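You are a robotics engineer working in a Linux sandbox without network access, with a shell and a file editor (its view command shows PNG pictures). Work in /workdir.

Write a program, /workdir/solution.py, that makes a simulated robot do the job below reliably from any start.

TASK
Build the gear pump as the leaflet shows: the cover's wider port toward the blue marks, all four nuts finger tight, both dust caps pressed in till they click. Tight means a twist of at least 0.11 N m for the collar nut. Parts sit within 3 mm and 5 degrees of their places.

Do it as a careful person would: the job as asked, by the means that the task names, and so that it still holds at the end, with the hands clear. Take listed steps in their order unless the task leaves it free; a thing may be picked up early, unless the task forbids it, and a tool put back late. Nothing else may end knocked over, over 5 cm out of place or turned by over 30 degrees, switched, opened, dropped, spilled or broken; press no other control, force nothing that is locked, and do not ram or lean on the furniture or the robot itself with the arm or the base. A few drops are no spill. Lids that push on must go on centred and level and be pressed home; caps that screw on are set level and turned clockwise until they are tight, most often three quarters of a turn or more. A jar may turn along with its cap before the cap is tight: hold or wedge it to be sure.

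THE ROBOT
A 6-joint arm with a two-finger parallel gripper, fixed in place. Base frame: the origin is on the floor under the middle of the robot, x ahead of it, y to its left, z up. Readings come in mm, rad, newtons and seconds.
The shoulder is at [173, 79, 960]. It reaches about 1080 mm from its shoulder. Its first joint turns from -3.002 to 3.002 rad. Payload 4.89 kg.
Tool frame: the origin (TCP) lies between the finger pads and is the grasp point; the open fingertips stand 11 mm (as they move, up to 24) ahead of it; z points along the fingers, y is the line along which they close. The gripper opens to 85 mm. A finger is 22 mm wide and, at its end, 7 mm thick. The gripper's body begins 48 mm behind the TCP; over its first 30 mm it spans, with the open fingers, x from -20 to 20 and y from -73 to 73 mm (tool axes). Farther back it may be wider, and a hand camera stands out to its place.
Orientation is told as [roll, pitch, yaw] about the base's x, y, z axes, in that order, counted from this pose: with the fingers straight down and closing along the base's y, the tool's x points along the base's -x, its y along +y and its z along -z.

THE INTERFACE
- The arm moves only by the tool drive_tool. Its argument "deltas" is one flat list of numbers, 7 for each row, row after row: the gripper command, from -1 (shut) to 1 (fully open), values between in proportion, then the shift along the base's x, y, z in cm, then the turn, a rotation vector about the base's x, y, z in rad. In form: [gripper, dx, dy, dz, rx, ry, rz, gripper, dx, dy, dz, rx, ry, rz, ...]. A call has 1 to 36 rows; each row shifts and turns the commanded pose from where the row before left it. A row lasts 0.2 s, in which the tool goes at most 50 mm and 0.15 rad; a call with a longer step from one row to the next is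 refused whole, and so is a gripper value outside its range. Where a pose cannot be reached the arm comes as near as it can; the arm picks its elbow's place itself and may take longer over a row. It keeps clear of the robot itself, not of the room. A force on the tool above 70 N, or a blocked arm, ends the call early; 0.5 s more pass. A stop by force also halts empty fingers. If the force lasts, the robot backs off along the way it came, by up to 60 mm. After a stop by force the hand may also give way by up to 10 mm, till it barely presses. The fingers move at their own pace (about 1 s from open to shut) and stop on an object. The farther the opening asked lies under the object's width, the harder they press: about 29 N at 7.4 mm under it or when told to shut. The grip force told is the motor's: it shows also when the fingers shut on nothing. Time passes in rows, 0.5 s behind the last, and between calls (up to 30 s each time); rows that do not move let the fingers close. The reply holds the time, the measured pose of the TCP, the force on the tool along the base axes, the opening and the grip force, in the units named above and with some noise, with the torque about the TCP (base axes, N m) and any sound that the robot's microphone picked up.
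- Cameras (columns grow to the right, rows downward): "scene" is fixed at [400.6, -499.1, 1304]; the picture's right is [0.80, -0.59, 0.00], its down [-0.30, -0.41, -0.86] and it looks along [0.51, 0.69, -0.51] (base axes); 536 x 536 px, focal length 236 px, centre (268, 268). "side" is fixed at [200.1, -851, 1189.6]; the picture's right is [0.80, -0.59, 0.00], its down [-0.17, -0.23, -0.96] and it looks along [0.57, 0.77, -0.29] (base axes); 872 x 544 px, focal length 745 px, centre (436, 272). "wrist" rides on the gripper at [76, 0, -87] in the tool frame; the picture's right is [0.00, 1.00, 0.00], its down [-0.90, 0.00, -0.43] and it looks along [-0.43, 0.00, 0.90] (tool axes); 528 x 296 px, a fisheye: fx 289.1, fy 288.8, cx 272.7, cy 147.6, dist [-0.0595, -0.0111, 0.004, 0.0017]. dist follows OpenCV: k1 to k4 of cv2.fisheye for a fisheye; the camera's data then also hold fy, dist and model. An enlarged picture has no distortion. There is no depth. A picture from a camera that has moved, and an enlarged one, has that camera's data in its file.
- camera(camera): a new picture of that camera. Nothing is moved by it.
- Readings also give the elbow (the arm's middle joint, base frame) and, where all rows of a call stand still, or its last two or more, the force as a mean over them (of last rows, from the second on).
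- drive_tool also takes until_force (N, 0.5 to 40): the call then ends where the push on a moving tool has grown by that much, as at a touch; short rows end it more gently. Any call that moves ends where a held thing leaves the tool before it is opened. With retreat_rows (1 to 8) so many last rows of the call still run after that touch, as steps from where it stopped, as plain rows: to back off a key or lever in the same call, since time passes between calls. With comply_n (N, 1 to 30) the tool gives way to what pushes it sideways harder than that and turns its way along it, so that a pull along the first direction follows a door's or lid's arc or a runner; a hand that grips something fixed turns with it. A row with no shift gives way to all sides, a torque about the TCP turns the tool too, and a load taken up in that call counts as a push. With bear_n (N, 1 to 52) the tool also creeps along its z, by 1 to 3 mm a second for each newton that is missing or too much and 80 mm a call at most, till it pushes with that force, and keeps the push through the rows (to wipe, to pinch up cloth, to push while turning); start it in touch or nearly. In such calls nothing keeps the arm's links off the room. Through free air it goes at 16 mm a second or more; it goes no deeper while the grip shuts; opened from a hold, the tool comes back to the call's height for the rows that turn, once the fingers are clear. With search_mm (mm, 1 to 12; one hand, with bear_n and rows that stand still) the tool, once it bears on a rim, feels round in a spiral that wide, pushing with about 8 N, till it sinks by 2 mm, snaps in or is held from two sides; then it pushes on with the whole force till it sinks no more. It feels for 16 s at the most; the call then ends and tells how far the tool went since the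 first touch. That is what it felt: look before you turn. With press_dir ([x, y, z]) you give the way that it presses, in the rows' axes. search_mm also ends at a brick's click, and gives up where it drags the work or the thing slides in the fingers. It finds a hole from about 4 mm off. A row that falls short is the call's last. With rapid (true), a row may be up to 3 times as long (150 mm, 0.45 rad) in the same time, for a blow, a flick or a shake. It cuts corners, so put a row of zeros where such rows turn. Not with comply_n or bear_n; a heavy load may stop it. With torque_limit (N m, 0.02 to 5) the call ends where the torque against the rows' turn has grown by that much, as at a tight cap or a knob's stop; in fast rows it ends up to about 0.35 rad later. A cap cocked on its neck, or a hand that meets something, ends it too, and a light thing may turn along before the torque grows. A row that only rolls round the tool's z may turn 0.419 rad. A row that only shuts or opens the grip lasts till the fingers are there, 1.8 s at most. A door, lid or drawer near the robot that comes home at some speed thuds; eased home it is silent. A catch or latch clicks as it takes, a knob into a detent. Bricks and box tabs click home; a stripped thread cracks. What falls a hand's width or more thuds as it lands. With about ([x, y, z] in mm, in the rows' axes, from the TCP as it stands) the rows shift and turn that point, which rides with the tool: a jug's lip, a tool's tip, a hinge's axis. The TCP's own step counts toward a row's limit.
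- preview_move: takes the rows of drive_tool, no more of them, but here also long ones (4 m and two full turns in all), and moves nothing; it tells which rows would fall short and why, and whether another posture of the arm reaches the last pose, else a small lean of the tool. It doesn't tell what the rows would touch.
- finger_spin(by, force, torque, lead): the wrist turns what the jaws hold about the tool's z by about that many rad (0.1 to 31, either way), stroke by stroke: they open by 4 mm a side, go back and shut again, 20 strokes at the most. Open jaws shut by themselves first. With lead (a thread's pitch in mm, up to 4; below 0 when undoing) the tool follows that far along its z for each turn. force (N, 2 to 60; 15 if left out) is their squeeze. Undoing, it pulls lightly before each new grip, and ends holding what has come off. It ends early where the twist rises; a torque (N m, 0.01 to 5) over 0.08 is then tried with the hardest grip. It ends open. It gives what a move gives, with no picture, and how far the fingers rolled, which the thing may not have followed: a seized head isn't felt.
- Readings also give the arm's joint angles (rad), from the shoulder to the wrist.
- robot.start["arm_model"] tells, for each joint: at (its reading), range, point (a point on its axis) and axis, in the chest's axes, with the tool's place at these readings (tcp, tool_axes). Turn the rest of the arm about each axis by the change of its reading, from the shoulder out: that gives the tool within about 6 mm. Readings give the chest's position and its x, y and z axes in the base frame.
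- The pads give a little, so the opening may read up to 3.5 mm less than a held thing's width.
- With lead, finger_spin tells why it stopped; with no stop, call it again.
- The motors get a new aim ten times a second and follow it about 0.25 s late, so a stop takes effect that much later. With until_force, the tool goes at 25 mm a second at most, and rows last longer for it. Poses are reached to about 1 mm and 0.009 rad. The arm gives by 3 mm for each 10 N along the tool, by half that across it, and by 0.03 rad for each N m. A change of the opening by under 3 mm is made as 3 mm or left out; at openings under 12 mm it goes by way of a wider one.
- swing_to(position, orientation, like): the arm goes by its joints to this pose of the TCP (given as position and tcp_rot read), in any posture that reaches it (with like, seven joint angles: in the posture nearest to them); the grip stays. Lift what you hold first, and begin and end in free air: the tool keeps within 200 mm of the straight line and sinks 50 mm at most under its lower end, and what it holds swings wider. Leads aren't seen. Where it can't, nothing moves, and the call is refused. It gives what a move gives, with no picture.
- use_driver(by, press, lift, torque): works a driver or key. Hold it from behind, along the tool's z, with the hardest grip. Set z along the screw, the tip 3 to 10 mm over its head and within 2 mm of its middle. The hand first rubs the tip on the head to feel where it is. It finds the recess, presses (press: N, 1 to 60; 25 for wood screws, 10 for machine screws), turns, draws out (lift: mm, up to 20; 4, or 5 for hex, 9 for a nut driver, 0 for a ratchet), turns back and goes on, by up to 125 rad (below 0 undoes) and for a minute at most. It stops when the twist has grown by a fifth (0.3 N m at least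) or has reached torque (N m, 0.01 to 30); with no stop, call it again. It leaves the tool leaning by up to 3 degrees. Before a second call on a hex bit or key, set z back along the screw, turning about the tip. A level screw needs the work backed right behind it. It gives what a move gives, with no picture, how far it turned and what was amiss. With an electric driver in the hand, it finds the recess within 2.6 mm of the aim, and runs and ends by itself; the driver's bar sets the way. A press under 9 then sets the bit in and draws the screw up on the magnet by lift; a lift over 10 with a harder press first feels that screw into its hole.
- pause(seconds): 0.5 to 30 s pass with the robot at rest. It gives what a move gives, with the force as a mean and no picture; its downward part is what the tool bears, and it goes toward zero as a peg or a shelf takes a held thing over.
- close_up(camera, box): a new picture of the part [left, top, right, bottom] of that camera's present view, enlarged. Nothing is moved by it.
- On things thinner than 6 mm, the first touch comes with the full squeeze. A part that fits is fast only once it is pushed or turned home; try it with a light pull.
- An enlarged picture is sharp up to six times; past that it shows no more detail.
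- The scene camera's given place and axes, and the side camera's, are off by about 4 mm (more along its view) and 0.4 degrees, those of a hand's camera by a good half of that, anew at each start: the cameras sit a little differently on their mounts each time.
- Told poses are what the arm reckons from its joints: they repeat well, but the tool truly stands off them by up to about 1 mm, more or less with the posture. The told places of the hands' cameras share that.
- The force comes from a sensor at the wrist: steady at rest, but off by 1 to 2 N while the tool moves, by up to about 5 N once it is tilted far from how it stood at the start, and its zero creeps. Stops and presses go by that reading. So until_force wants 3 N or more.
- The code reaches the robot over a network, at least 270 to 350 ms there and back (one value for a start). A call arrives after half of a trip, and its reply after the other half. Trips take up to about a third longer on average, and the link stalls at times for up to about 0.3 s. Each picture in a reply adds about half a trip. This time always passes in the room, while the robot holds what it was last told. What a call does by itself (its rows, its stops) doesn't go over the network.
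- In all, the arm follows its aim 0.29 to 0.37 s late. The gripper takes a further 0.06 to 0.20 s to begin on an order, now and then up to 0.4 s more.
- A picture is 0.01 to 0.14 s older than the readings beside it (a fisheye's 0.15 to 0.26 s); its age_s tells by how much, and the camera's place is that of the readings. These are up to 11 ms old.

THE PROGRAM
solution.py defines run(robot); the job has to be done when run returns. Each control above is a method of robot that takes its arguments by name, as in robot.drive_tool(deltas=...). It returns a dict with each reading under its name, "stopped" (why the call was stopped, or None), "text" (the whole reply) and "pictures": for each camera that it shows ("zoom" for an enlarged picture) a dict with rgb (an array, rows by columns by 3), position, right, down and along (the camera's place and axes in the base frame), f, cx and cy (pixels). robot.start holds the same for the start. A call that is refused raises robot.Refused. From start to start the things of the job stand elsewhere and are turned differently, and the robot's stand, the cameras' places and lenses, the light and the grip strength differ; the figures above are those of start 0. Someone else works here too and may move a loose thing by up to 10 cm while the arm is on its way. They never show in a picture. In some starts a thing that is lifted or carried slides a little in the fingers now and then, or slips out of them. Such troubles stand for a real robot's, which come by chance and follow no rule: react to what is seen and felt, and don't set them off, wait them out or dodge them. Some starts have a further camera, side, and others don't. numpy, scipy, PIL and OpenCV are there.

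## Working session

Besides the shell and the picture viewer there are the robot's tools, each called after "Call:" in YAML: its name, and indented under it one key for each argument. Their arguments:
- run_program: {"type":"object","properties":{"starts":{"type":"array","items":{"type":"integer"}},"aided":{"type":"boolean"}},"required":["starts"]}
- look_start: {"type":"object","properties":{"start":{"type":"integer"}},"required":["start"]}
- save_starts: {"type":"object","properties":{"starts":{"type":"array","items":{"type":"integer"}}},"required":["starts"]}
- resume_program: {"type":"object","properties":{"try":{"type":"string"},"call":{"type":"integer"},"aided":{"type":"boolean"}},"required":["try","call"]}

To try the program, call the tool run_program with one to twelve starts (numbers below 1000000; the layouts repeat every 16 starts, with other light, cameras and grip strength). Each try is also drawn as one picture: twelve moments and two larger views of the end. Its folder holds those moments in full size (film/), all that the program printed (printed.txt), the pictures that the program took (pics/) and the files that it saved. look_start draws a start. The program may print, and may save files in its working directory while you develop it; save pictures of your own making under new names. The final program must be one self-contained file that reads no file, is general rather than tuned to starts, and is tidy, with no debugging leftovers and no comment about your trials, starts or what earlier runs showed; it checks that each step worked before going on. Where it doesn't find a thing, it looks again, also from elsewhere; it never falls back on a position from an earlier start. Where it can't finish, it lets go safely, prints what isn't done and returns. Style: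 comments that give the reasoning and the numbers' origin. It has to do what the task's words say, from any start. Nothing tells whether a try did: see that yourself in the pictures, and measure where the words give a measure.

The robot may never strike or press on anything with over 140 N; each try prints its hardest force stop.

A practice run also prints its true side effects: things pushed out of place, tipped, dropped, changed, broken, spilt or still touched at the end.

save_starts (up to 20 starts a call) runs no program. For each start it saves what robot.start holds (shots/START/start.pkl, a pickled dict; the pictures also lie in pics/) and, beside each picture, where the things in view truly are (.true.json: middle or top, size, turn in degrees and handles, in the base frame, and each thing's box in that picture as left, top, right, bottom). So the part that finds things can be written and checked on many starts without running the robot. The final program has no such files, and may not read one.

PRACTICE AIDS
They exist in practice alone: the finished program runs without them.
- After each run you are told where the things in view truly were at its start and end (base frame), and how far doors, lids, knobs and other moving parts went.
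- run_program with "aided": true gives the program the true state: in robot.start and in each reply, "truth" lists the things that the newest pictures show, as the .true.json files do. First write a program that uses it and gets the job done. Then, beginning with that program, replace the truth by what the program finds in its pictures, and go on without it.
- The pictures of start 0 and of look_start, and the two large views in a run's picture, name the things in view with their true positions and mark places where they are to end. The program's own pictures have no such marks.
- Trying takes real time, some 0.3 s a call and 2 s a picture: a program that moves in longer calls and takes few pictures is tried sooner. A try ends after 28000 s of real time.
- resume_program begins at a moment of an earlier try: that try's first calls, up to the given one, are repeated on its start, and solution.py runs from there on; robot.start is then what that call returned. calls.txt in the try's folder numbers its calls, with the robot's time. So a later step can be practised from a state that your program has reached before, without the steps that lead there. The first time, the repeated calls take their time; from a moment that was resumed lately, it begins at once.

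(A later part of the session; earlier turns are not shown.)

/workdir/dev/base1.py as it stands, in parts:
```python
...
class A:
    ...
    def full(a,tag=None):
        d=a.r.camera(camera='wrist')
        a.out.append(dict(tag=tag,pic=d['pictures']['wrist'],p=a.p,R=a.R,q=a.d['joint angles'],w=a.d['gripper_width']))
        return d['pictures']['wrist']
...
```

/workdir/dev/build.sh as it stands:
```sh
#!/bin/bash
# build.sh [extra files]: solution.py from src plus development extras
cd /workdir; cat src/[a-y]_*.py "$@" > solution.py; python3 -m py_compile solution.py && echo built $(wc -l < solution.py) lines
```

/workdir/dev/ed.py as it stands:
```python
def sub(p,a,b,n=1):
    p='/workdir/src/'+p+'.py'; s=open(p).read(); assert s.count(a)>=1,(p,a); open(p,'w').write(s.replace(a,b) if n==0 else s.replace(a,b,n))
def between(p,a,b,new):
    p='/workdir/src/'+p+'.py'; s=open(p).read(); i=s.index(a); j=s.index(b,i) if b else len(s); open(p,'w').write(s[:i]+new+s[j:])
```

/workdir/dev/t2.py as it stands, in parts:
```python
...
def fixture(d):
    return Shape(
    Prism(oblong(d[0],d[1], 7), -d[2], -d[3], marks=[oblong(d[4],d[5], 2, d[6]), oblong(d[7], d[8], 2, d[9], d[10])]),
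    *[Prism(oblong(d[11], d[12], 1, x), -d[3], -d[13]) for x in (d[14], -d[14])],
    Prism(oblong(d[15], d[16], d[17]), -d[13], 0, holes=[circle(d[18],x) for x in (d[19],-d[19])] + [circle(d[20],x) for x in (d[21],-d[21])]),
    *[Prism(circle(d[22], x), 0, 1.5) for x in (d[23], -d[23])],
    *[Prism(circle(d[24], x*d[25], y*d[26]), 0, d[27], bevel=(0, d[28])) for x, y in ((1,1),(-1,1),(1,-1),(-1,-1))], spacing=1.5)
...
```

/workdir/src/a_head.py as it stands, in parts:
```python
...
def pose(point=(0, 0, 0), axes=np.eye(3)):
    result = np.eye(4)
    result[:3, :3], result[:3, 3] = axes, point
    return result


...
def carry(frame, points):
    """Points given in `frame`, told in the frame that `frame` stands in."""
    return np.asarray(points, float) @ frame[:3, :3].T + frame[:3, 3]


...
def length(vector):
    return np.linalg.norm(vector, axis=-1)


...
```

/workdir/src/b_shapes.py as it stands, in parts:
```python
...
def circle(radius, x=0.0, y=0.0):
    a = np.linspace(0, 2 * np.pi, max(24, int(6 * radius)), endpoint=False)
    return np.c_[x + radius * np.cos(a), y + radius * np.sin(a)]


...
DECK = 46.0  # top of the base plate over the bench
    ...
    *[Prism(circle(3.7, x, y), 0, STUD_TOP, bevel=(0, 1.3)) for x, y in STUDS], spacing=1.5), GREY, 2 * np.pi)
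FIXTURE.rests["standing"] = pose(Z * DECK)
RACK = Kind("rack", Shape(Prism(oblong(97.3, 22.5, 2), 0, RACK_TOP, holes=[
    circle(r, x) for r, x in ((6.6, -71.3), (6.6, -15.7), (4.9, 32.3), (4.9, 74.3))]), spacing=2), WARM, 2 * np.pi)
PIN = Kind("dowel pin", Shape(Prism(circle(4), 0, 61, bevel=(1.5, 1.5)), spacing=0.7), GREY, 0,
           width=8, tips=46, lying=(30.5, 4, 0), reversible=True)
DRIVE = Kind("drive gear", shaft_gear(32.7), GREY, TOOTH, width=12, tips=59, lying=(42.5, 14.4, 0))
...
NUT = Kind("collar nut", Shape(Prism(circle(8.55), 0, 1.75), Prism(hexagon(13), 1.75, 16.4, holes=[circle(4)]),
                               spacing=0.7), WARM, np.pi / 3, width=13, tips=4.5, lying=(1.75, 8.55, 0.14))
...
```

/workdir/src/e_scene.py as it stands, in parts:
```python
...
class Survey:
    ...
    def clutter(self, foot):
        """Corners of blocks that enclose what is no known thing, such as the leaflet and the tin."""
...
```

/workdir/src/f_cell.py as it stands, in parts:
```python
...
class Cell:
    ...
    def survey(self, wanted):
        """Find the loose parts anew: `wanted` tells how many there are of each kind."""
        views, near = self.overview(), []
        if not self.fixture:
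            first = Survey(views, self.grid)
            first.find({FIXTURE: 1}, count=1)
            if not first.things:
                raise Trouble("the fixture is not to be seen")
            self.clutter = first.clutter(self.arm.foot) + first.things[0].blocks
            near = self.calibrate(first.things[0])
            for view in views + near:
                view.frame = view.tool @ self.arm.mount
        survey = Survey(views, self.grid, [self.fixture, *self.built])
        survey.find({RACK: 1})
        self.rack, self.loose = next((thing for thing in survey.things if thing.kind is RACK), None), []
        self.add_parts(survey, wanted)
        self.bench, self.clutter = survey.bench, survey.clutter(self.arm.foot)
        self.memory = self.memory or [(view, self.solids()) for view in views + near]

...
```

View /tmp/m0.png

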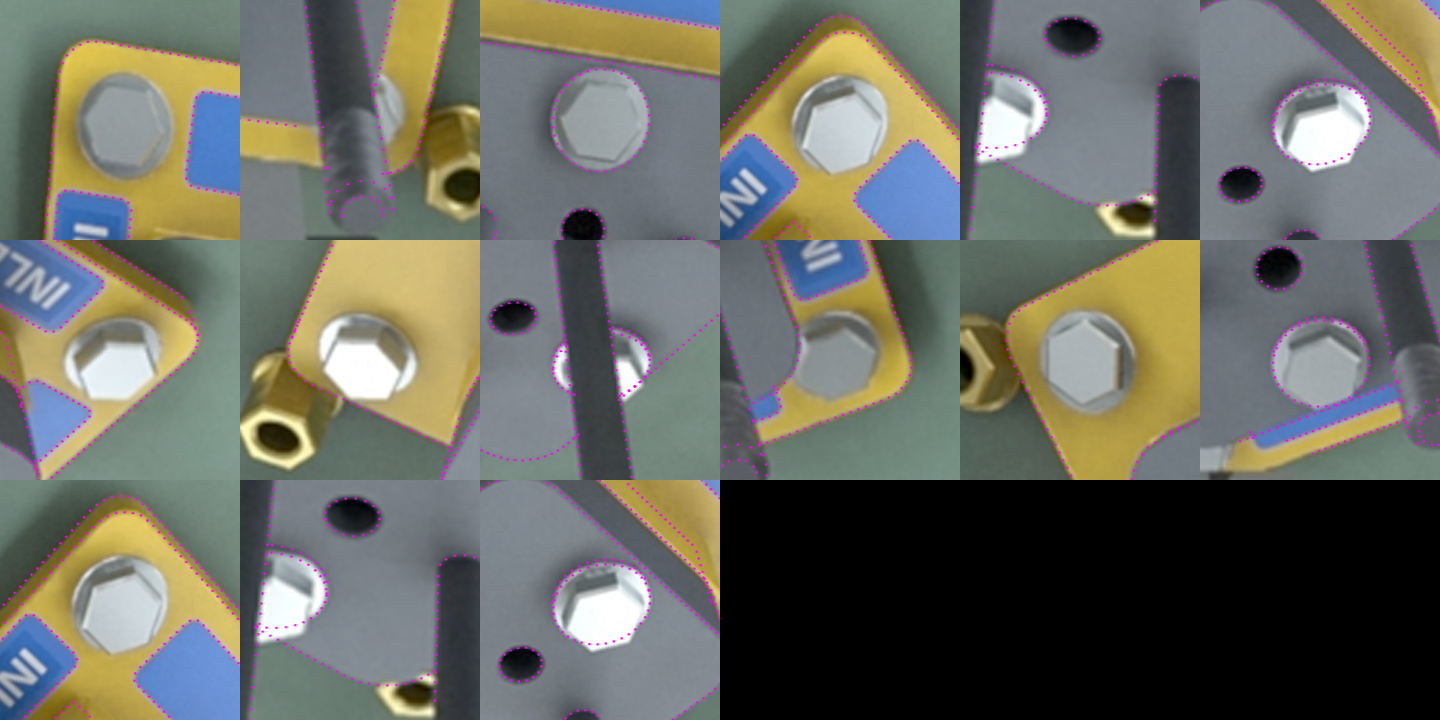

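```bash
cd /workdir/dev && python3 - <<'E'
from ed import *
sub('b_shapes','''FIXTURE.rests["standing"] = pose(Z * DECK)
''','''FIXTURE.rests["standing"] = pose(Z * DECK)
# The tops of the fixture's bolt heads, which stand at any turn and so give no edges to go by.
BOLTS = [np.c_[circle(7.5, side * x, y), np.full(45, z + 7)] for side in (1, -1)
         for x, y, z in ((82.5, 38, -38.2), (82.5, -38, -38.2), (56, 0, 0))]
''')
sub('f_cell','''        self.bench, self.clutter = survey.bench, survey.clutter(self.arm.foot)
''','''        self.bench = survey.bench
        self.clutter = survey.clutter(self.arm.foot) + [carry(self.fixture.frame, bolt) for bolt in BOLTS]
''')
E
cat > inj.py <<'E'
INJ=dict(p=0.55,seen=None,mode=None,rows=0,steps=collections.Counter(),rng=None)
_spied=spied
def spied(robot):
    c=_spied(robot); real=robot.drive_tool
    INJ['rng']=rng=np.random.default_rng(int(np.asarray(robot.start['pictures']['wrist']['rgb']).sum())%100000)
    class R:
        start=robot.start; Refused=robot.Refused
        def __getattr__(s,n): return getattr(robot,n)
        def drive_tool(s,deltas,**k):
            if not (c.held and c.arm.holds): return real(deltas=deltas,**k)
            if INJ['seen'] is not c.held:
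                INJ['seen']=c.held; INJ['rows']=0; INJ['mode']=None; n=len(c.built)
                if rng.random()<INJ['p']*(0.15 if INJ['steps'][n] else 1)*(0.5 if c.held.kind is NUT else 1):
                    INJ['mode']=('rows',rng.integers(4,22)) if rng.random()<0.3 else ('near',rng.uniform(25,100))
            rows=np.array(deltas).reshape(-1,7); P=c.arm.tool[:3,3]+10*np.cumsum(rows[:,1:4],0)
            if INJ['mode'] and not (k and rows[:,3].sum()<=0):
                hit=(INJ['rows']+np.arange(len(rows))>=INJ['mode'][1]) if INJ['mode'][0]=='rows' else (length((P-c.fixture.middle)[:,:2])<INJ['mode'][1])&(length(rows[:,1:3])>0.1)
                if hit.any():
                    i=min(int(hit.argmax()),32); rows=np.vstack([rows,np.zeros((3,7))])[:i+3].copy(); rows[i:,0]=min(1,2*(c.arm.opening+12)/85-1); rows[i+2:,1:]=0
                    INJ['mode']=None; INJ['steps'][len(c.built)]+=1
                    r=dict(real(deltas=rows.ravel().tolist())); r['stopped']='INJ'; return r
            INJ['rows']+=len(rows)
            return real(deltas=deltas,**k)
    c.robot.r=R(); return c
E
cd .. && dev/build.sh dev/x_dbg.py dev/e9.py dev/inj.py
```

```text
built 1986 lines
```

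Call:
run_program:
  starts: [48,54,51,56]

```text
start 48: the program ran to its end; ended at 2428 s after 874 calls; force stops 0; side effects: none; picture: runs/020_start48/film.png
truly, at the start (base frame, mm): dowel pin middle [876.0, -372.0, 775.0], turned -94.0 degrees; dowel pin middle [873.0, -414.0, 775.0], turned -94.0 degrees; drive gear middle [889.0, -3.0, 779.0], turned 83.0 degrees; idler gear middle [880.0, -325.0, 795.0], turned -94.0 degrees; thick gear housing middle [694.0, -1.0, 750.0], turned 99.0 degrees; centre plate middle [745.0, 218.0, 745.0], turned 45.0 degrees; narrow gear middle [921.0, -201.0, 745.0], turned -83.0 degrees; narrow gear middle [777.0, -179.0, 745.0], turned 103.0 degrees; thin gear housing middle [967.0, 206.0, 745.0], turned -83.0 degrees; pump cover middle [635.0, 135.0, 752.0], turned 100.0 degrees; collar nut middle [668.0, -295.0, 748.0], turned 62.0 degrees; collar nut middle [831.0, 99.0, 748.0], turned -87.0 degrees; collar nut middle [936.0, -455.0, 748.0], turned 71.0 degrees; collar nut middle [851.0, -186.0, 748.0], turned 175.0 degrees; inlet dust cap middle [759.0, -82.0, 751.0], turned -82.0 degrees; outlet dust cap middle [936.0, -112.0, 749.0], turned 129.0 degrees
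truly, at the end (base frame, mm): dowel pin middle [830.0, -14.0, 802.0], turned 110.0 degrees; dowel pin middle [756.0, -382.0, 744.0], turned -5.0 degrees; drive gear middle [889.0, -3.0, 779.0], turned 83.0 degrees; idler gear middle [880.0, -325.0, 795.0], turned -94.0 degrees; thick gear housing middle [694.0, -1.0, 750.0], turned 99.0 degrees; centre plate middle [745.0, 218.0, 745.0], turned 45.0 degrees; narrow gear middle [921.0, -201.0, 745.0], turned -83.0 degrees; narrow gear middle [777.0, -179.0, 745.0], turned 103.0 degrees; thin gear housing middle [967.0, 206.0, 745.0], turned -83.0 degrees; pump cover middle [635.0, 135.0, 752.0], turned 100.0 degrees; collar nut middle [668.0, -295.0, 748.0], turned 62.0 degrees; collar nut middle [831.0, 99.0, 748.0], turned -87.0 degrees; collar nut middle [936.0, -455.0, 748.0], turned 71.0 degrees; collar nut middle [851.0, -186.0, 748.0], turned 175.0 degrees; inlet dust cap middle [681.0, -146.0, 751.0], turned -50.0 degrees; outlet dust cap middle [766.0, -284.0, 749.0], turned 69.0 degrees
 survey 1 missing ['drive gear']
Trouble with the dowel pin: a move ended early: INJ.
Trouble with the dowel pin: the dowel pin is not where it was.
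Trouble with the dowel pin: the dowel pin is not where it was.
Trouble with the dowel pin: the dowel pin is not where it was.
Trouble with the dowel pin: the dowel pin is not where it was.
Trouble with the dowel pin: the dowel pin is not where it was.
Trouble with the dowel pin: the dowel pin is not where it was.
Trouble with the dowel pin: the dowel pin is not where it was.
Trouble with the dowel pin: a move ended early: stopped in row 2: the held thing left the tool; the commanded pose is now the measured one.
  push dowel pin False
  push dowel pin False
Trouble with the dowel pin: the hand finds no way to take the dowel pin.
Trouble with the dowel pin: a move ended early: INJ.
  seek9 dowel pin ([-52.0, -116.0, -45.0], 'up -0.02', 0.56)
  push dowel pin False
Trouble with the dowel pin: the red cap is not where it was.
  push dowel pin False
  push dowel pin False
Trouble with the dowel pin: the hand finds no way to take the dowel pin.
Trouble with the dowel pin: a move ended early: INJ.
Trouble with the dowel pin: the dowel pin is not where it was.
  seek13 dowel pin False
  seek14 dowel pin False
 survey 2 missing []
Trouble with the dowel pin: the dowel pin is not where it was.
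  seek15 dowel pin ([-193.0, 14.0, -40.0], 'up -0.03', 0.51)
Trouble with the dowel pin: the fingers closed to 0.0 mm, not on the dowel pin.
  seek16 dowel pin ([-194.0, 19.0, -44.0], 'up -0.02', 0.46)
Trouble with the dowel pin: the dowel pin is not where it was.
Trouble with the dowel pin: the dowel pin is not where it was.
Trouble with the dowel pin: the dowel pin is not where it was.
  seek20 dowel pin ([-332.0, 72.0, -41.0], 'up -0.00', 0.6)
Trouble with the dowel pin: the fingers closed to 0.0 mm, not on the dowel pin.
Trouble with the dowel pin: the dowel pin is not where it was.
STOPPED the dowel pin is not where it was 1
0.6/0.95 cpu 621

start 54: the program ran to its end; ended at 2966 s after 1020 calls; force stops 0; side effects: none; picture: runs/020_start54/film.png
truly, at the start (base frame, mm): dowel pin middle [860.0, -284.0, 775.0], turned -99.0 degrees; dowel pin middle [854.0, -326.0, 775.0], turned -99.0 degrees; drive gear middle [774.0, -292.0, 779.0], turned -72.0 degrees; idler gear middle [868.0, -237.0, 795.0], turned -99.0 degrees; thick gear housing middle [925.0, 310.0, 750.0], turned -5.0 degrees; centre plate middle [794.0, 342.0, 745.0], turned -103.0 degrees; narrow gear middle [669.0, -159.0, 745.0], turned 39.0 degrees; narrow gear middle [791.0, -155.0, 745.0], turned -110.0 degrees; thin gear housing middle [700.0, 209.0, 745.0], turned -157.0 degrees; pump cover middle [987.0, 416.0, 752.0], turned 79.0 degrees; collar nut middle [813.0, 146.0, 748.0], turned -22.0 degrees; collar nut middle [773.0, 83.0, 748.0], turned 64.0 degrees; collar nut middle [769.0, 11.0, 748.0], turned 97.0 degrees; collar nut middle [836.0, -85.0, 748.0], turned 119.0 degrees; inlet dust cap middle [667.0, -380.0, 751.0], turned 2.0 degrees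; outlet dust cap middle [946.0, -127.0, 749.0], turned -169.0 degrees
truly, at the end (base frame, mm): dowel pin middle [880.0, 85.0, 803.0], turned -67.0 degrees; dowel pin middle [880.0, 13.0, 803.0], turned -68.0 degrees; drive gear middle [880.0, 62.0, 793.0], turned -18.0 degrees; idler gear middle [880.0, 37.0, 803.0], turned -177.0 degrees; thick gear housing middle [880.0, 49.0, 796.0], turned 90.0 degrees; centre plate middle [832.0, 152.0, 758.0], turned -166.0 degrees; narrow gear middle [669.0, -159.0, 745.0], turned 39.0 degrees; narrow gear middle [791.0, -155.0, 745.0], turned -110.0 degrees; thin gear housing middle [700.0, 209.0, 745.0], turned -157.0 degrees; pump cover middle [987.0, 416.0, 752.0], turned 79.0 degrees; collar nut middle [792.0, 149.0, 748.0], turned 10.0 degrees; collar nut middle [773.0, 83.0, 748.0], turned 64.0 degrees; collar nut middle [769.0, 11.0, 748.0], turned 97.0 degrees; collar nut middle [835.0, -87.0, 748.0], turned 120.0 degrees; inlet dust cap middle [667.0, -380.0, 751.0], turned 2.0 degrees; outlet dust cap middle [946.0, -127.0, 749.0], turned -169.0 degrees
Trouble with the drive gear: a move ended early: INJ.
Trouble with the centre plate: a move ended early: INJ.
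  seek1 centre plate False
  seek2 centre plate False
 survey 2 missing []
Trouble with the centre plate: a move ended early: INJ.
  seek3 centre plate False
  seek4 centre plate False
 survey 3 missing ['centre plate', 'collar nut']
Trouble with the centre plate: no centre plate is to be seen.
  seek5 centre plate False
 survey 4 missing ['collar nut']
Trouble with the centre plate: the centre plate is not where it was.
  seek6 centre plate False
  seek7 centre plate False
 survey 5 missing ['centre plate', 'collar nut']
Trouble with the centre plate: no centre plate is to be seen.
  seek8 centre plate False
 survey 6 missing ['collar nut']
Trouble with the centre plate: the centre plate is not where it was.
  seek9 centre plate False
  seek10 centre plate False
 survey 7 missing ['centre plate', 'collar nut']
Trouble with the centre plate: no centre plate is to be seen.
  seek11 centre plate False
 survey 8 missing ['collar nut']
Trouble with the centre plate: the centre plate is not where it was.
  seek12 centre plate False
  seek13 centre plate False
 survey 9 missing ['centre plate', 'collar nut']
Trouble with the centre plate: no centre plate is to be seen.
  seek14 centre plate False
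 survey 10 missing []
Trouble with the centre plate: the centre plate is not where it was.
  seek15 centre plate False
  seek16 centre plate False
 survey 11 missing ['centre plate', 'collar nut']
Trouble with the centre plate: no centre plate is to be seen.
  seek17 centre plate False
 survey 12 missing ['collar nut']
Trouble with the centre plate: the centre plate is not where it was.
STOPPED the centre plate is not where it was 5
0.2/0.93 0.7/0.97 0.6/0.84 0.5/0.86 -0.1/0.91 cpu 881

start 51: the program ran to its end; ended at 2039 s after 681 calls; force stops 0; side effects: none; picture: runs/020_start51/film.png
truly, at the start (base frame, mm): dowel pin middle [761.0, 117.0, 775.0], turned -20.0 degrees; dowel pin middle [800.0, 103.0, 775.0], turned -20.0 degrees; drive gear middle [357.0, 432.0, 779.0], turned -136.0 degrees; idler gear middle [716.0, 133.0, 795.0], turned -20.0 degrees; thick gear housing middle [448.0, 522.0, 750.0], turned -76.0 degrees; centre plate middle [179.0, 650.0, 745.0], turned -170.0 degrees; narrow gear middle [606.0, 272.0, 745.0], turned 5.0 degrees; narrow gear middle [394.0, 214.0, 745.0], turned -57.0 degrees; thin gear housing middle [456.0, 285.0, 745.0], turned 101.0 degrees; pump cover middle [432.0, 741.0, 752.0], turned -83.0 degrees; collar nut middle [326.0, 369.0, 748.0], turned -173.0 degrees; collar nut middle [628.0, 100.0, 748.0], turned -68.0 degrees; collar nut middle [872.0, 221.0, 748.0], turned 51.0 degrees; collar nut middle [530.0, 181.0, 748.0], turned -22.0 degrees; inlet dust cap middle [667.0, 43.0, 751.0], turned -131.0 degrees; outlet dust cap middle [754.0, 255.0, 749.0], turned -110.0 degrees
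truly, at the end (base frame, mm): dowel pin middle [491.0, 400.0, 802.0], turned -72.0 degrees; dowel pin middle [541.0, 349.0, 802.0], turned 16.0 degrees; drive gear middle [286.0, 539.0, 755.0], turned -20.0 degrees; idler gear middle [716.0, 133.0, 795.0], turned -20.0 degrees; thick gear housing middle [448.0, 522.0, 750.0], turned -76.0 degrees; centre plate middle [179.0, 650.0, 745.0], turned -170.0 degrees; narrow gear middle [606.0, 272.0, 745.0], turned 5.0 degrees; narrow gear middle [394.0, 214.0, 745.0], turned -57.0 degrees; thin gear housing middle [366.0, 465.0, 745.0], turned 45.0 degrees; pump cover middle [432.0, 741.0, 752.0], turned -83.0 degrees; collar nut middle [326.0, 369.0, 748.0], turned -173.0 degrees; collar nut middle [628.0, 100.0, 748.0], turned -68.0 degrees; collar nut middle [872.0, 221.0, 748.0], turned 51.0 degrees; collar nut middle [530.0, 181.0, 748.0], turned -22.0 degrees; inlet dust cap middle [667.0, 43.0, 751.0], turned -131.0 degrees; outlet dust cap middle [754.0, 255.0, 749.0], turned -110.0 degrees
Trouble with the dowel pin: a move ended early: INJ.
  seek0 dowel pin ([-136.0, -51.0, -38.0], 'up -0.00', 0.67)
Trouble with the dowel pin: the dowel pin is not where it was.
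  seek1 dowel pin ([-137.0, -52.0, -41.0], 'up -0.01', 0.67)
Trouble with the dowel pin: the dowel pin is not where it was.
  seek2 dowel pin ([-137.0, -52.0, -39.0], 'up 0.01', 0.63)
Trouble with the dowel pin: the dowel pin is not where it was.
  seek3 dowel pin ([-137.0, -49.0, -39.0], 'up 0.01', 0.65)
Trouble with the dowel pin: the dowel pin is not where it was.
  seek4 dowel pin ([-137.0, -52.0, -41.0], 'up -0.03', 0.64)
Trouble with the dowel pin: the dowel pin is not where it was.
  seek5 dowel pin ([-137.0, -50.0, -39.0], 'up -0.00', 0.64)
Trouble with the dowel pin: the dowel pin is not where it was.
  seek6 dowel pin ([-137.0, -51.0, -39.0], 'up -0.01', 0.68)
Trouble with the dowel pin: the dowel pin is not where it was.
  seek7 dowel pin ([-136.0, -52.0, -39.0], 'up -0.00', 0.7)
Trouble with the dowel pin: the dowel pin is not where it was.
Trouble with the drive gear: the drive gear did not come up: INJ.
  push drive gear False
Trouble with the drive gear: the hand finds no way to take the drive gear.
Trouble with the drive gear: the drive gear is not where it was.
  seek11 drive gear False
Trouble with the drive gear: the drive gear is not where it was.
  push drive gear False
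Trouble with the drive gear: a move ended early: stopped in row 21: the held thing left the tool; the commanded pose is now the measured one.
  push drive gear False
Trouble with the drive gear: the hand finds no way to take the drive gear.
Trouble with the drive gear: the fingers closed to 4.0 mm, not on the drive gear.
Trouble with the drive gear: a move ended early: out of reach.
Trouble with the drive gear: a move ended early: out of reach.
Trouble with the drive gear: a move ended early: out of reach.
Trouble with the drive gear: a move ended early: out of reach.
Trouble with the drive gear: a move ended early: out of reach.
STOPPED a move ended early: out of reach 2
0.7/0.88 0.3/0.97 cpu 638

start 56: the program ran to its end; ended at 1314 s after 459 calls; force stops 0; side effects: none; picture: runs/020_start56/film.png
truly, at the start (base frame, mm): dowel pin middle [859.0, -263.0, 775.0], turned -91.0 degrees; dowel pin middle [859.0, -305.0, 775.0], turned -91.0 degrees; drive gear middle [636.0, -31.0, 779.0], turned -113.0 degrees; idler gear middle [860.0, -215.0, 795.0], turned -91.0 degrees; thick gear housing middle [770.0, 101.0, 750.0], turned 103.0 degrees; centre plate middle [571.0, 319.0, 745.0], turned 138.0 degrees; narrow gear middle [581.0, -244.0, 745.0], turned 17.0 degrees; narrow gear middle [560.0, 6.0, 745.0], turned 32.0 degrees; thin gear housing middle [632.0, 154.0, 745.0], turned -88.0 degrees; pump cover middle [849.0, 354.0, 752.0], turned -163.0 degrees; collar nut middle [806.0, 20.0, 748.0], turned 37.0 degrees; collar nut middle [567.0, -316.0, 748.0], turned 113.0 degrees; collar nut middle [759.0, -450.0, 748.0], turned -10.0 degrees; collar nut middle [513.0, -296.0, 748.0], turned -176.0 degrees; inlet dust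 cap middle [709.0, -517.0, 751.0], turned -154.0 degrees; outlet dust cap middle [557.0, -386.0, 749.0], turned 2.0 degrees
truly, at the end (base frame, mm): dowel pin middle [793.0, -90.0, 744.0], turned 18.0 degrees; dowel pin middle [859.0, -305.0, 775.0], turned -91.0 degrees; drive gear middle [636.0, -31.0, 779.0], turned -113.0 degrees; idler gear middle [860.0, -215.0, 795.0], turned -91.0 degrees; thick gear housing middle [770.0, 101.0, 750.0], turned 103.0 degrees; centre plate middle [571.0, 319.0, 745.0], turned 138.0 degrees; narrow gear middle [581.0, -244.0, 745.0], turned 17.0 degrees; narrow gear middle [560.0, 6.0, 745.0], turned 32.0 degrees; thin gear housing middle [632.0, 154.0, 745.0], turned -88.0 degrees; pump cover middle [849.0, 354.0, 752.0], turned -163.0 degrees; collar nut middle [806.0, 20.0, 748.0], turned 37.0 degrees; collar nut middle [567.0, -316.0, 748.0], turned 113.0 degrees; collar nut middle [759.0, -450.0, 748.0], turned -10.0 degrees; collar nut middle [513.0, -296.0, 748.0], turned -176.0 degrees; inlet dust cap middle [709.0, -517.0, 751.0], turned -154.0 degrees; outlet dust cap middle [557.0, -386.0, 749.0], turned 2.0 degrees
Trouble with the dowel pin: a move ended early: INJ.
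  seek0 dowel pin ([-42.0, -66.0, -42.0], 'up -0.00', 0.55)
Trouble with the dowel pin: the fingers closed to 0.0 mm, not on the dowel pin.
  push dowel pin False
Trouble with the dowel pin: the hand finds no way to take the dowel pin.
  seek2 dowel pin ([-44.0, -60.0, -41.0], 'up 0.02', 0.63)
Trouble with the dowel pin: the fingers closed to 52.0 mm, not on the dowel pin.
  seek3 dowel pin ([-40.0, -64.0, -44.0], 'up -0.04', 0.54)
Trouble with the dowel pin: a move ended early: stopped in row 1: the held thing left the tool; the commanded pose is now the measured one.
Trouble with the dowel pin: the fingers closed to 0.0 mm, not on the dowel pin.
Trouble with the dowel pin: the dowel pin is not where it was.
  push dowel pin False
Trouble with the dowel pin: the hand finds no way to take the dowel pin.
  push dowel pin False
Trouble with the dowel pin: the hand finds no way to take the dowel pin.
Trouble with the dowel pin: the dowel pin is not where it was.
  push dowel pin False
Trouble with the dowel pin: the hand finds no way to take the dowel pin.
  push dowel pin False
Trouble with the dowel pin: the hand finds no way to take the dowel pin.
STOPPED the hand finds no way to take the dowel pin 0
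 cpu 358
```

```bash
cd /workdir && ls && wc -l src/*.py && cat dev/build.sh && ls runs | tail -12 && cat src/a_head.py src/b_shapes.py
```

```text
__pycache__
dev
pics
runs
shots
solution.py
src
start0
   65 src/a_head.py
  289 src/b_shapes.py
  229 src/c_vision.py
  168 src/d_arm.py
  282 src/e_scene.py
  233 src/f_cell.py
  104 src/g_grips.py
  289 src/h_handle.py
  188 src/i_build.py
   11 src/z_run.py
 1858 total
#!/bin/bash
# build.sh [extra files]: solution.py from src plus development extras
cd /workdir; cat src/[a-y]_*.py "$@" > solution.py; python3 -m py_compile solution.py && echo built $(wc -l < solution.py) lines
015_start8
016_start8
017_start8
018_start8
019_start32
019_start34
019_start36
019_start38
020_start48
020_start51
020_start54
020_start56
"""Build the gear pump: find each part with the hand camera, set it in the leaflet's order, check it.

Lengths are in mm, angles in rad, forces in N.  A pose is a 4 x 4 matrix in the base frame unless
its name says otherwise.  Every part's own z is its upward axis when built in, with 0 at its foot.
"""
import functools
import itertools

import cv2
import numpy as np
from scipy.ndimage import maximum_filter1d
from scipy.spatial.transform import Rotation

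X, Y, Z = np.eye(3)
RANDOM = np.random.default_rng(0)


# ------------------------------------------------------------------------------------- geometry

def turn(vector):
    return Rotation.from_rotvec(vector).as_matrix()


def turn_vector(matrix):
    return Rotation.from_matrix(matrix[:3, :3]).as_rotvec()


def pose(point=(0, 0, 0), axes=np.eye(3)):
    result = np.eye(4)
    result[:3, :3], result[:3, 3] = axes, point
    return result


def inverse(frame):
    return pose(-frame[:3, :3].T @ frame[:3, 3], frame[:3, :3].T)


def carry(frame, points):
    """Points given in `frame`, told in the frame that `frame` stands in."""
    return np.asarray(points, float) @ frame[:3, :3].T + frame[:3, 3]


def shifted(frame, vector):
    return pose(frame[:3, 3] + vector, frame[:3, :3])


def heading(vector):
    return np.arctan2(vector[1], vector[0])


def level(angle):
    return np.array([np.cos(angle), np.sin(angle), 0.0])


def wrap(angle, period=2 * np.pi):
    return (angle + period / 2) % period - period / 2


def length(vector):
    return np.linalg.norm(vector, axis=-1)


def angle_between(a, b):
    return np.arccos(np.clip(a @ b / (length(a) * length(b)), -1, 1))


# --------------------------------------------------------------------------------------- shapes

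def circle(radius, x=0.0, y=0.0):
    a = np.linspace(0, 2 * np.pi, max(24, int(6 * radius)), endpoint=False)
    return np.c_[x + radius * np.cos(a), y + radius * np.sin(a)]


def oblong(half_x, half_y, corner, x=0.0, y=0.0):
    points = []
    for k, (sx, sy) in enumerate(((1, 1), (-1, 1), (-1, -1), (1, -1))):
        for a in (k + np.linspace(0, 1, 6)) * np.pi / 2:
            points.append((x + sx * (half_x - corner) + corner * np.cos(a),
                           y + sy * (half_y - corner) + corner * np.sin(a)))
    return np.array(points)


def hexagon(flats):
    """Two flats face along y."""
    return np.array([level(a)[:2] for a in np.arange(6) * np.pi / 3]) * flats / np.sqrt(3)


def toothed():
    """Ten teeth, one of them along x; a flank is given as (radius, half width)."""
    flank = [(9.3, 1.55), (11.75, 1.75), (13.5, 1.4), (15.0, 0.6)]
    tooth = np.array([(r, -w, 0) for r, w in flank] + [(r, w, 0) for r, w in flank[::-1]])
    return np.vstack([tooth @ turn(Z * k * np.pi / 5).T for k in range(10)])[:, :2]


def cavity(radius, apart):
    """Two overlapping bores."""
    half = np.pi - np.arccos(apart / radius)
    arc = np.array([level(a)[:2] * radius + (apart, 0) for a in np.linspace(-half, half, 60)[:-1]])
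    return np.vstack([arc, -arc])


def lattice(low, high, spacing):
    """Points that fill a box, its faces included."""
    ticks = [np.linspace(a, b, int(np.ceil((b - a) / spacing)) + 1) for a, b in zip(low, high)]
    return np.stack(np.meshgrid(*ticks), -1).reshape(-1, len(ticks))


def through_box(points, rays, low, high):
    """How far along each ray it enters and leaves the box."""
    hits = (np.array([low, high])[:, None] - points) / np.where(np.abs(rays) < 1e-9, 1e-9, rays)
    return np.maximum(hits.min(0).max(1), 0.6), hits.max(0).min(1)


class Prism:
    """An outline drawn out from `low` to `high`, with through holes and bevelled ends."""

    def __init__(self, outline, low, high, holes=(), bevel=(0, 0), marks=()):
        self.outline, self.low, self.high = outline, low, high
        self.holes, self.bevel, self.marks = holes, bevel, marks


class Shape:
    """A union of prisms that can tell which of its edges a camera sees."""
    CELL = 0.25

    def __init__(self, *prisms, spacing=1.0):
        self.prisms, self.spacing = prisms, spacing
        self.cuts = np.unique([z for p in prisms for z in (p.low, p.high)]).astype(float)
        self.half = np.abs(np.vstack([p.outline for p in prisms])).max(axis=0)
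        self.height = self.cuts[-1]
        self.middle = Z * (self.cuts[0] + self.cuts[-1]) / 2
        self.radius = length(np.r_[self.half, self.height - self.middle[2]])
        self.rims = np.vstack([rim for p in prisms for rim in self._rims(p)])
        self.slabs = np.array([self._slab(z) for z in (self.cuts[1:] + self.cuts[:-1]) / 2])
        self.corners = [np.vstack([np.c_[p.outline, np.full(len(p.outline), z)] for z in (p.low, p.high)])
                        for p in prisms]
        cells = lattice(np.r_[-self.half, self.cuts[0]] + 0.5, np.r_[self.half, self.height] - 0.5, 1.3 * spacing)
        self.filling = cells[self.contains(cells)]

    def walls(self):
        """For each prism, points all over its outer wall."""
        return [np.array([np.r_[xy, z] for xy in self._samples(p.outline, 0.5)[0]
                          for z in np.linspace(p.low + p.bevel[0] / 2, p.high - p.bevel[1] / 2,
                                               int(2 * (p.high - p.low)) + 2)]) for p in self.prisms]

    @staticmethod
    def _samples(loop, spacing):
        """Evenly spread points of a closed line, and its direction at each."""
        sides = np.roll(loop, -1, axis=0) - loop
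        ends = np.cumsum(length(sides))
        count = max(12, int(ends[-1] / spacing))
        at = (np.arange(count) + 0.5) * ends[-1] / count
        k = np.searchsorted(ends, at)
        along = sides[k] / length(sides[k])[:, None]
        return loop[k] + sides[k] - along * (ends[k] - at)[:, None], along

    def _rims(self, prism):
        """Rows of: point, direction, and the normals of the two faces that meet there."""
        loops = [(prism.outline, 1)] + [(h, -1) for h in prism.holes] + [(m, 0) for m in prism.marks]
        for loop, side in loops:
            xy, along = self._samples(loop, self.spacing)
            flat = np.zeros((len(xy), 1))
            wall = side * np.c_[along[:, 1], -along[:, 0], flat]
            for z, up, bevel in ((prism.low, -1, prism.bevel[0]), (prism.high, 1, prism.bevel[1])):
                point, face = np.c_[xy, flat + z], np.c_[flat, flat, flat + up]
                if side == 1 and bevel:
                    slope = (wall + face) / np.sqrt(2)
                    yield np.c_[point - wall * bevel, along, flat, face, slope]
                    yield np.c_[point - face * bevel, along, flat, wall, slope]
                elif side or up == 1:
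                    yield np.c_[point, along, flat, face, wall if side == 1 else face]

    def _slab(self, z):
        """The section at height z as a raster, a cell thinner so that no face hides itself."""
        raster = np.zeros((2 * self.half[::-1] / self.CELL).astype(int) + 9, np.uint8)
        for prism in (p for p in self.prisms if p.low < z < p.high):
            for loop, value in [(prism.outline, 1)] + [(h, 0) for h in prism.holes]:
                cells = (loop + self.half) / self.CELL + 4
                cv2.fillPoly(raster, [np.round(cells * 16).astype(np.int32)], value, shift=4)
        return cv2.erode(raster, np.ones((5, 5), np.uint8)).astype(bool)

    def contains(self, points):
        slab = np.searchsorted(self.cuts, points[..., 2]) - 1
        near = (slab >= 0) & (slab < len(self.slabs)) & (np.abs(points[..., :2]) < self.half).all(-1)
        cell = ((points[near][:, :2] + self.half) / self.CELL + 4.5).astype(int)
        near[near] = self.slabs[slab[near], cell[:, 1], cell[:, 0]]
        return near

    def hides(self, points, eye):
        """Which of the points (own frame) lie behind this shape for a camera at `eye`."""
        ray = (eye - points) / length(eye - points)[:, None]
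        enter, leave = through_box(points, ray, np.r_[-self.half, self.cuts[0]], np.r_[self.half, self.height])
        hidden = leave > enter
        if hidden.any():
            span = (leave - enter)[hidden, None]
            steps = enter[hidden, None] + span * np.linspace(0, 1, int(min(span.max(), 70)) + 3)
            marched = points[hidden, None] + ray[hidden, None] * steps[..., None]
            hidden[hidden] = self.contains(marched).any(axis=1)
        return hidden

    def edges(self, eye):
        """Points and directions of the rims and outlines that are seen from `eye` (own frame)."""
        ray = (eye - self.rims[:, :3]) / length(eye - self.rims[:, :3])[:, None]
        facing = np.maximum((ray * self.rims[:, 6:9]).sum(1), (ray * self.rims[:, 9:]).sum(1)) > 0.06
        found = [self.rims[facing, :6]]
        for prism in self.prisms:
            sides = np.roll(prism.outline, -1, axis=0) - prism.outline
            to_eye = eye[:2] - prism.outline
            front = sides[:, 1] * to_eye[:, 0] > sides[:, 0] * to_eye[:, 1]
            for corner in prism.outline[front != np.roll(front, 1)]:
                steep = length(eye[:2] - corner) / length(eye - np.r_[corner, prism.high])
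                step = self.spacing / max(steep, 0.05)
                zs = np.arange(prism.low + prism.bevel[0] + step / 2, prism.high - prism.bevel[1], step)
                found.append(np.array([np.r_[corner, z, Z] for z in zs]).reshape(-1, 6))
        found = np.vstack(found)
        found = found[~self.hides(found[:, :3], eye)]
        return found[:, :3], found[:, 3:]


# ---------------------------------------------------------------------------------------- parts

# Colours, as the logarithms of red / green and blue / green less those of the bench's paint.
UNSEEN, GREEN, GREY, WARM, RED, BLUE = range(6)
HUES = [(GREY, 0.22, 0.15), (WARM, 0.45, -0.2), (WARM, 0.4, -0.7), (RED, 1.1, 0.0), (BLUE, -0.3, 0.6)]


class Kind:
    """A sort of thing, and how it is gripped when it stands the right way up.

    The fingers close along its own y on `width`, their tips at its own height `tips`.  It looks the
    same after a turn by `period` (0 if round).  On its side it rests on the rim `lying`: that rim's
    height and radius, and the angle by which the top end droops.  A plate's side is its short end.
    """

    def __init__(self, name, shape, colour, period, width=0.0, tips=0.0, lying=None, reversible=False):
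        self.name, self.shape, self.colour, self.period = name, shape, colour, period
        self.width, self.tips, self.reversible = width, tips, reversible
        self.rests = {"standing": np.eye(4)}
        if lying:
            at, radius, droop = lying
            axes = turn(Y * droop) @ (np.c_[Y, Z, X] if period < np.pi else np.c_[Z, -Y, X])
            self.rests["lying"] = pose(turn(Y * droop) @ (-at, 0, radius), axes)
        if width and not reversible:
            self.rests["inverted"] = pose(Z * shape.height, turn(X * np.pi))


# All sizes were measured on enlarged pictures of the parts, rectified onto their faces.  The pump's
# frame has its origin on top of the base plate, between the bores, and x toward the blue marks.
STUDS = [(34, 20), (-34, -20), (34, -20), (-34, 20)]  # crosswise, the order for the nuts
STUD_TOP = 76.1
DOWEL, BORE = 36.0, 12.75
BENCH = 740.0  # height of the bench top
DECK = 46.0  # top of the base plate over the bench
WIDE_PORT, NARROW_PORT = 13.3, -13.9
RACK_TOP = 38.7
TOOTH = np.pi / 5
PLATE = oblong(43.8, 28.9, 7)
STUD_HOLES = [circle(4.4, x, y) for x, y in STUDS]
PLATE_HOLES = STUD_HOLES + [circle(4.25, x) for x in (DOWEL, -DOWEL)]


def shaft_gear(below):
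    return Shape(Prism(circle(6), 0, below, bevel=(1.5, 0)), Prism(toothed(), below, below + 19.6),
                 Prism(circle(6), below + 19.6, below + 46.5, bevel=(0, 1.5)))


def plate(height, **details):
    return Shape(Prism(PLATE, 0, height, **details), spacing=1.5)


def dust_cap(plug, flange, head):
    return Shape(Prism(circle(plug), 0, 8.5, bevel=(1.3, 0)), Prism(circle(flange), 8.5, 10.5),
                 Prism(circle(head), 10.5, 22.9), spacing=0.8)


FIXTURE = Kind("base", Shape(
    Prism(oblong(95.1, 50.2, 7), -DECK, -38.2, marks=[oblong(8, 25, 2, 82), oblong(18, 7, 2, 52, 41.4)]),
    *[Prism(oblong(10.6, 29.7, 1, x), -38.2, -19.2) for x in (52.8, -52.8)],
    Prism(oblong(65.9, 32.7, 10), -19.2, 0,
          holes=[circle(r, side * x) for r, x in ((4.1, DOWEL), (6.2, BORE)) for side in (1, -1)]),
    *[Prism(circle(8.8, x), 0, 1.5) for x in (56, -56)],
    *[Prism(circle(3.7, x, y), 0, STUD_TOP, bevel=(0, 1.3)) for x, y in STUDS], spacing=1.5), GREY, 2 * np.pi)
FIXTURE.rests["standing"] = pose(Z * DECK)
# The tops of the fixture's bolt heads, which stand at any turn and so give no edges to go by.
BOLTS = [np.c_[circle(7.5, side * x, y), np.full(45, z + 7)] for side in (1, -1)
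         for x, y, z in ((82.5, 38, -38.2), (82.5, -38, -38.2), (56, 0, 0))]
RACK = Kind("rack", Shape(Prism(oblong(97.3, 22.5, 2), 0, RACK_TOP, holes=[
    circle(r, x) for r, x in ((6.6, -71.3), (6.6, -15.7), (4.9, 32.3), (4.9, 74.3))]), spacing=2), WARM, 2 * np.pi)
PIN = Kind("dowel pin", Shape(Prism(circle(4), 0, 61, bevel=(1.5, 1.5)), spacing=0.7), GREY, 0,
           width=8, tips=46, lying=(30.5, 4, 0), reversible=True)
DRIVE = Kind("drive gear", shaft_gear(32.7), GREY, TOOTH, width=12, tips=59, lying=(42.5, 14.4, 0))
IDLER = Kind("idler gear", shaft_gear(12.7), GREY, TOOTH, width=12, tips=39, lying=(22.5, 14.4, 0))
THICK = Kind("thick housing", plate(19.9, holes=PLATE_HOLES + [cavity(15.43, BORE)]), GREY, np.pi,
             width=57.8, tips=4, lying=(10, 43.8, 0), reversible=True)
THIN = Kind("thin housing", plate(10, holes=PLATE_HOLES + [cavity(15.43, BORE)]), GREY, np.pi,
            width=57.8, tips=1.5, reversible=True)
CENTRE = Kind("centre plate", plate(10, holes=PLATE_HOLES + [circle(6.27, x) for x in (BORE, -BORE)]), WARM, np.pi,
              width=57.8, tips=1.5, reversible=True)
COVER = Kind("cover", plate(23.7, holes=STUD_HOLES, marks=[
    circle(r, x) for r, x in ((9.5, WIDE_PORT), (12.7, WIDE_PORT), (6.7, NARROW_PORT), (10.15, NARROW_PORT))]),
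    GREY, 2 * np.pi, width=57.8, tips=6, lying=(12, 43.8, 0))
NARROW = Kind("narrow gear", Shape(Prism(toothed(), 0, 9.5, holes=[circle(6.4)])), GREY, TOOTH,
              width=28.9, tips=1.8, reversible=True)
NUT = Kind("collar nut", Shape(Prism(circle(8.55), 0, 1.75), Prism(hexagon(13), 1.75, 16.4, holes=[circle(4)]),
                               spacing=0.7), WARM, np.pi / 3, width=13, tips=4.5, lying=(1.75, 8.55, 0.14))
BLUE_CAP = Kind("blue cap", dust_cap(9.2, 11.5, 9.7), BLUE, 0, width=19.4, tips=12, lying=(10.5, 11.5, 0.14))
RED_CAP = Kind("red cap", dust_cap(6.5, 8.95, 7.4), RED, 0, width=14.8, tips=12, lying=(10.5, 8.95, 0.12))
PLATES, SHAFTS, CAPS = (THICK, THIN, CENTRE, COVER), (DRIVE, IDLER), (BLUE_CAP, RED_CAP)
# What the rack holds: the kind, the hole's place along the rack, and the height of the part's foot.
RACK_HOLES = [(DRIVE, -71.3, RACK_TOP - 32.7), (IDLER, -15.7, RACK_TOP - 12.7), (PIN, 32.3, 5.0), (PIN, 74.3, 5.0)]


def alike(kind):
    """The kinds that it may be taken for from afar."""
    return next((group for group in (PLATES, SHAFTS) if kind in group), (kind,))


class Thing:
    """A thing at a pose, in one of its kind's rests or else "askew".

    How well pictures bear it out, from 0 to 1, is told by its `edges`, and in all by its `support`.
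    """

    def __init__(self, kind, frame, rest="standing", support=0.0):
        self.kind, self.shape, self.frame, self.rest = kind, kind.shape, frame, rest
        self.support = self.edges = support

    @property
    def middle(self):
        return carry(self.frame, self.shape.middle)

    @property
    def blocks(self):
        return [carry(self.frame, corners) for corners in self.shape.corners]

    @property
    def top(self):
        return max(block[:, 2].max() for block in self.blocks)

    @property
    def bottom(self):
        return min(block[:, 2].min() for block in self.blocks)

    @property
    def on_bench(self):
        return self.bottom < BENCH + 2.5

    def points(self, count):
        return carry(self.frame, self.shape.filling[::len(self.shape.filling) // count + 1])

    def hides(self, points, eye):
        back = inverse(self.frame)
        return self.shape.hides(carry(back, points), carry(back, eye))
```

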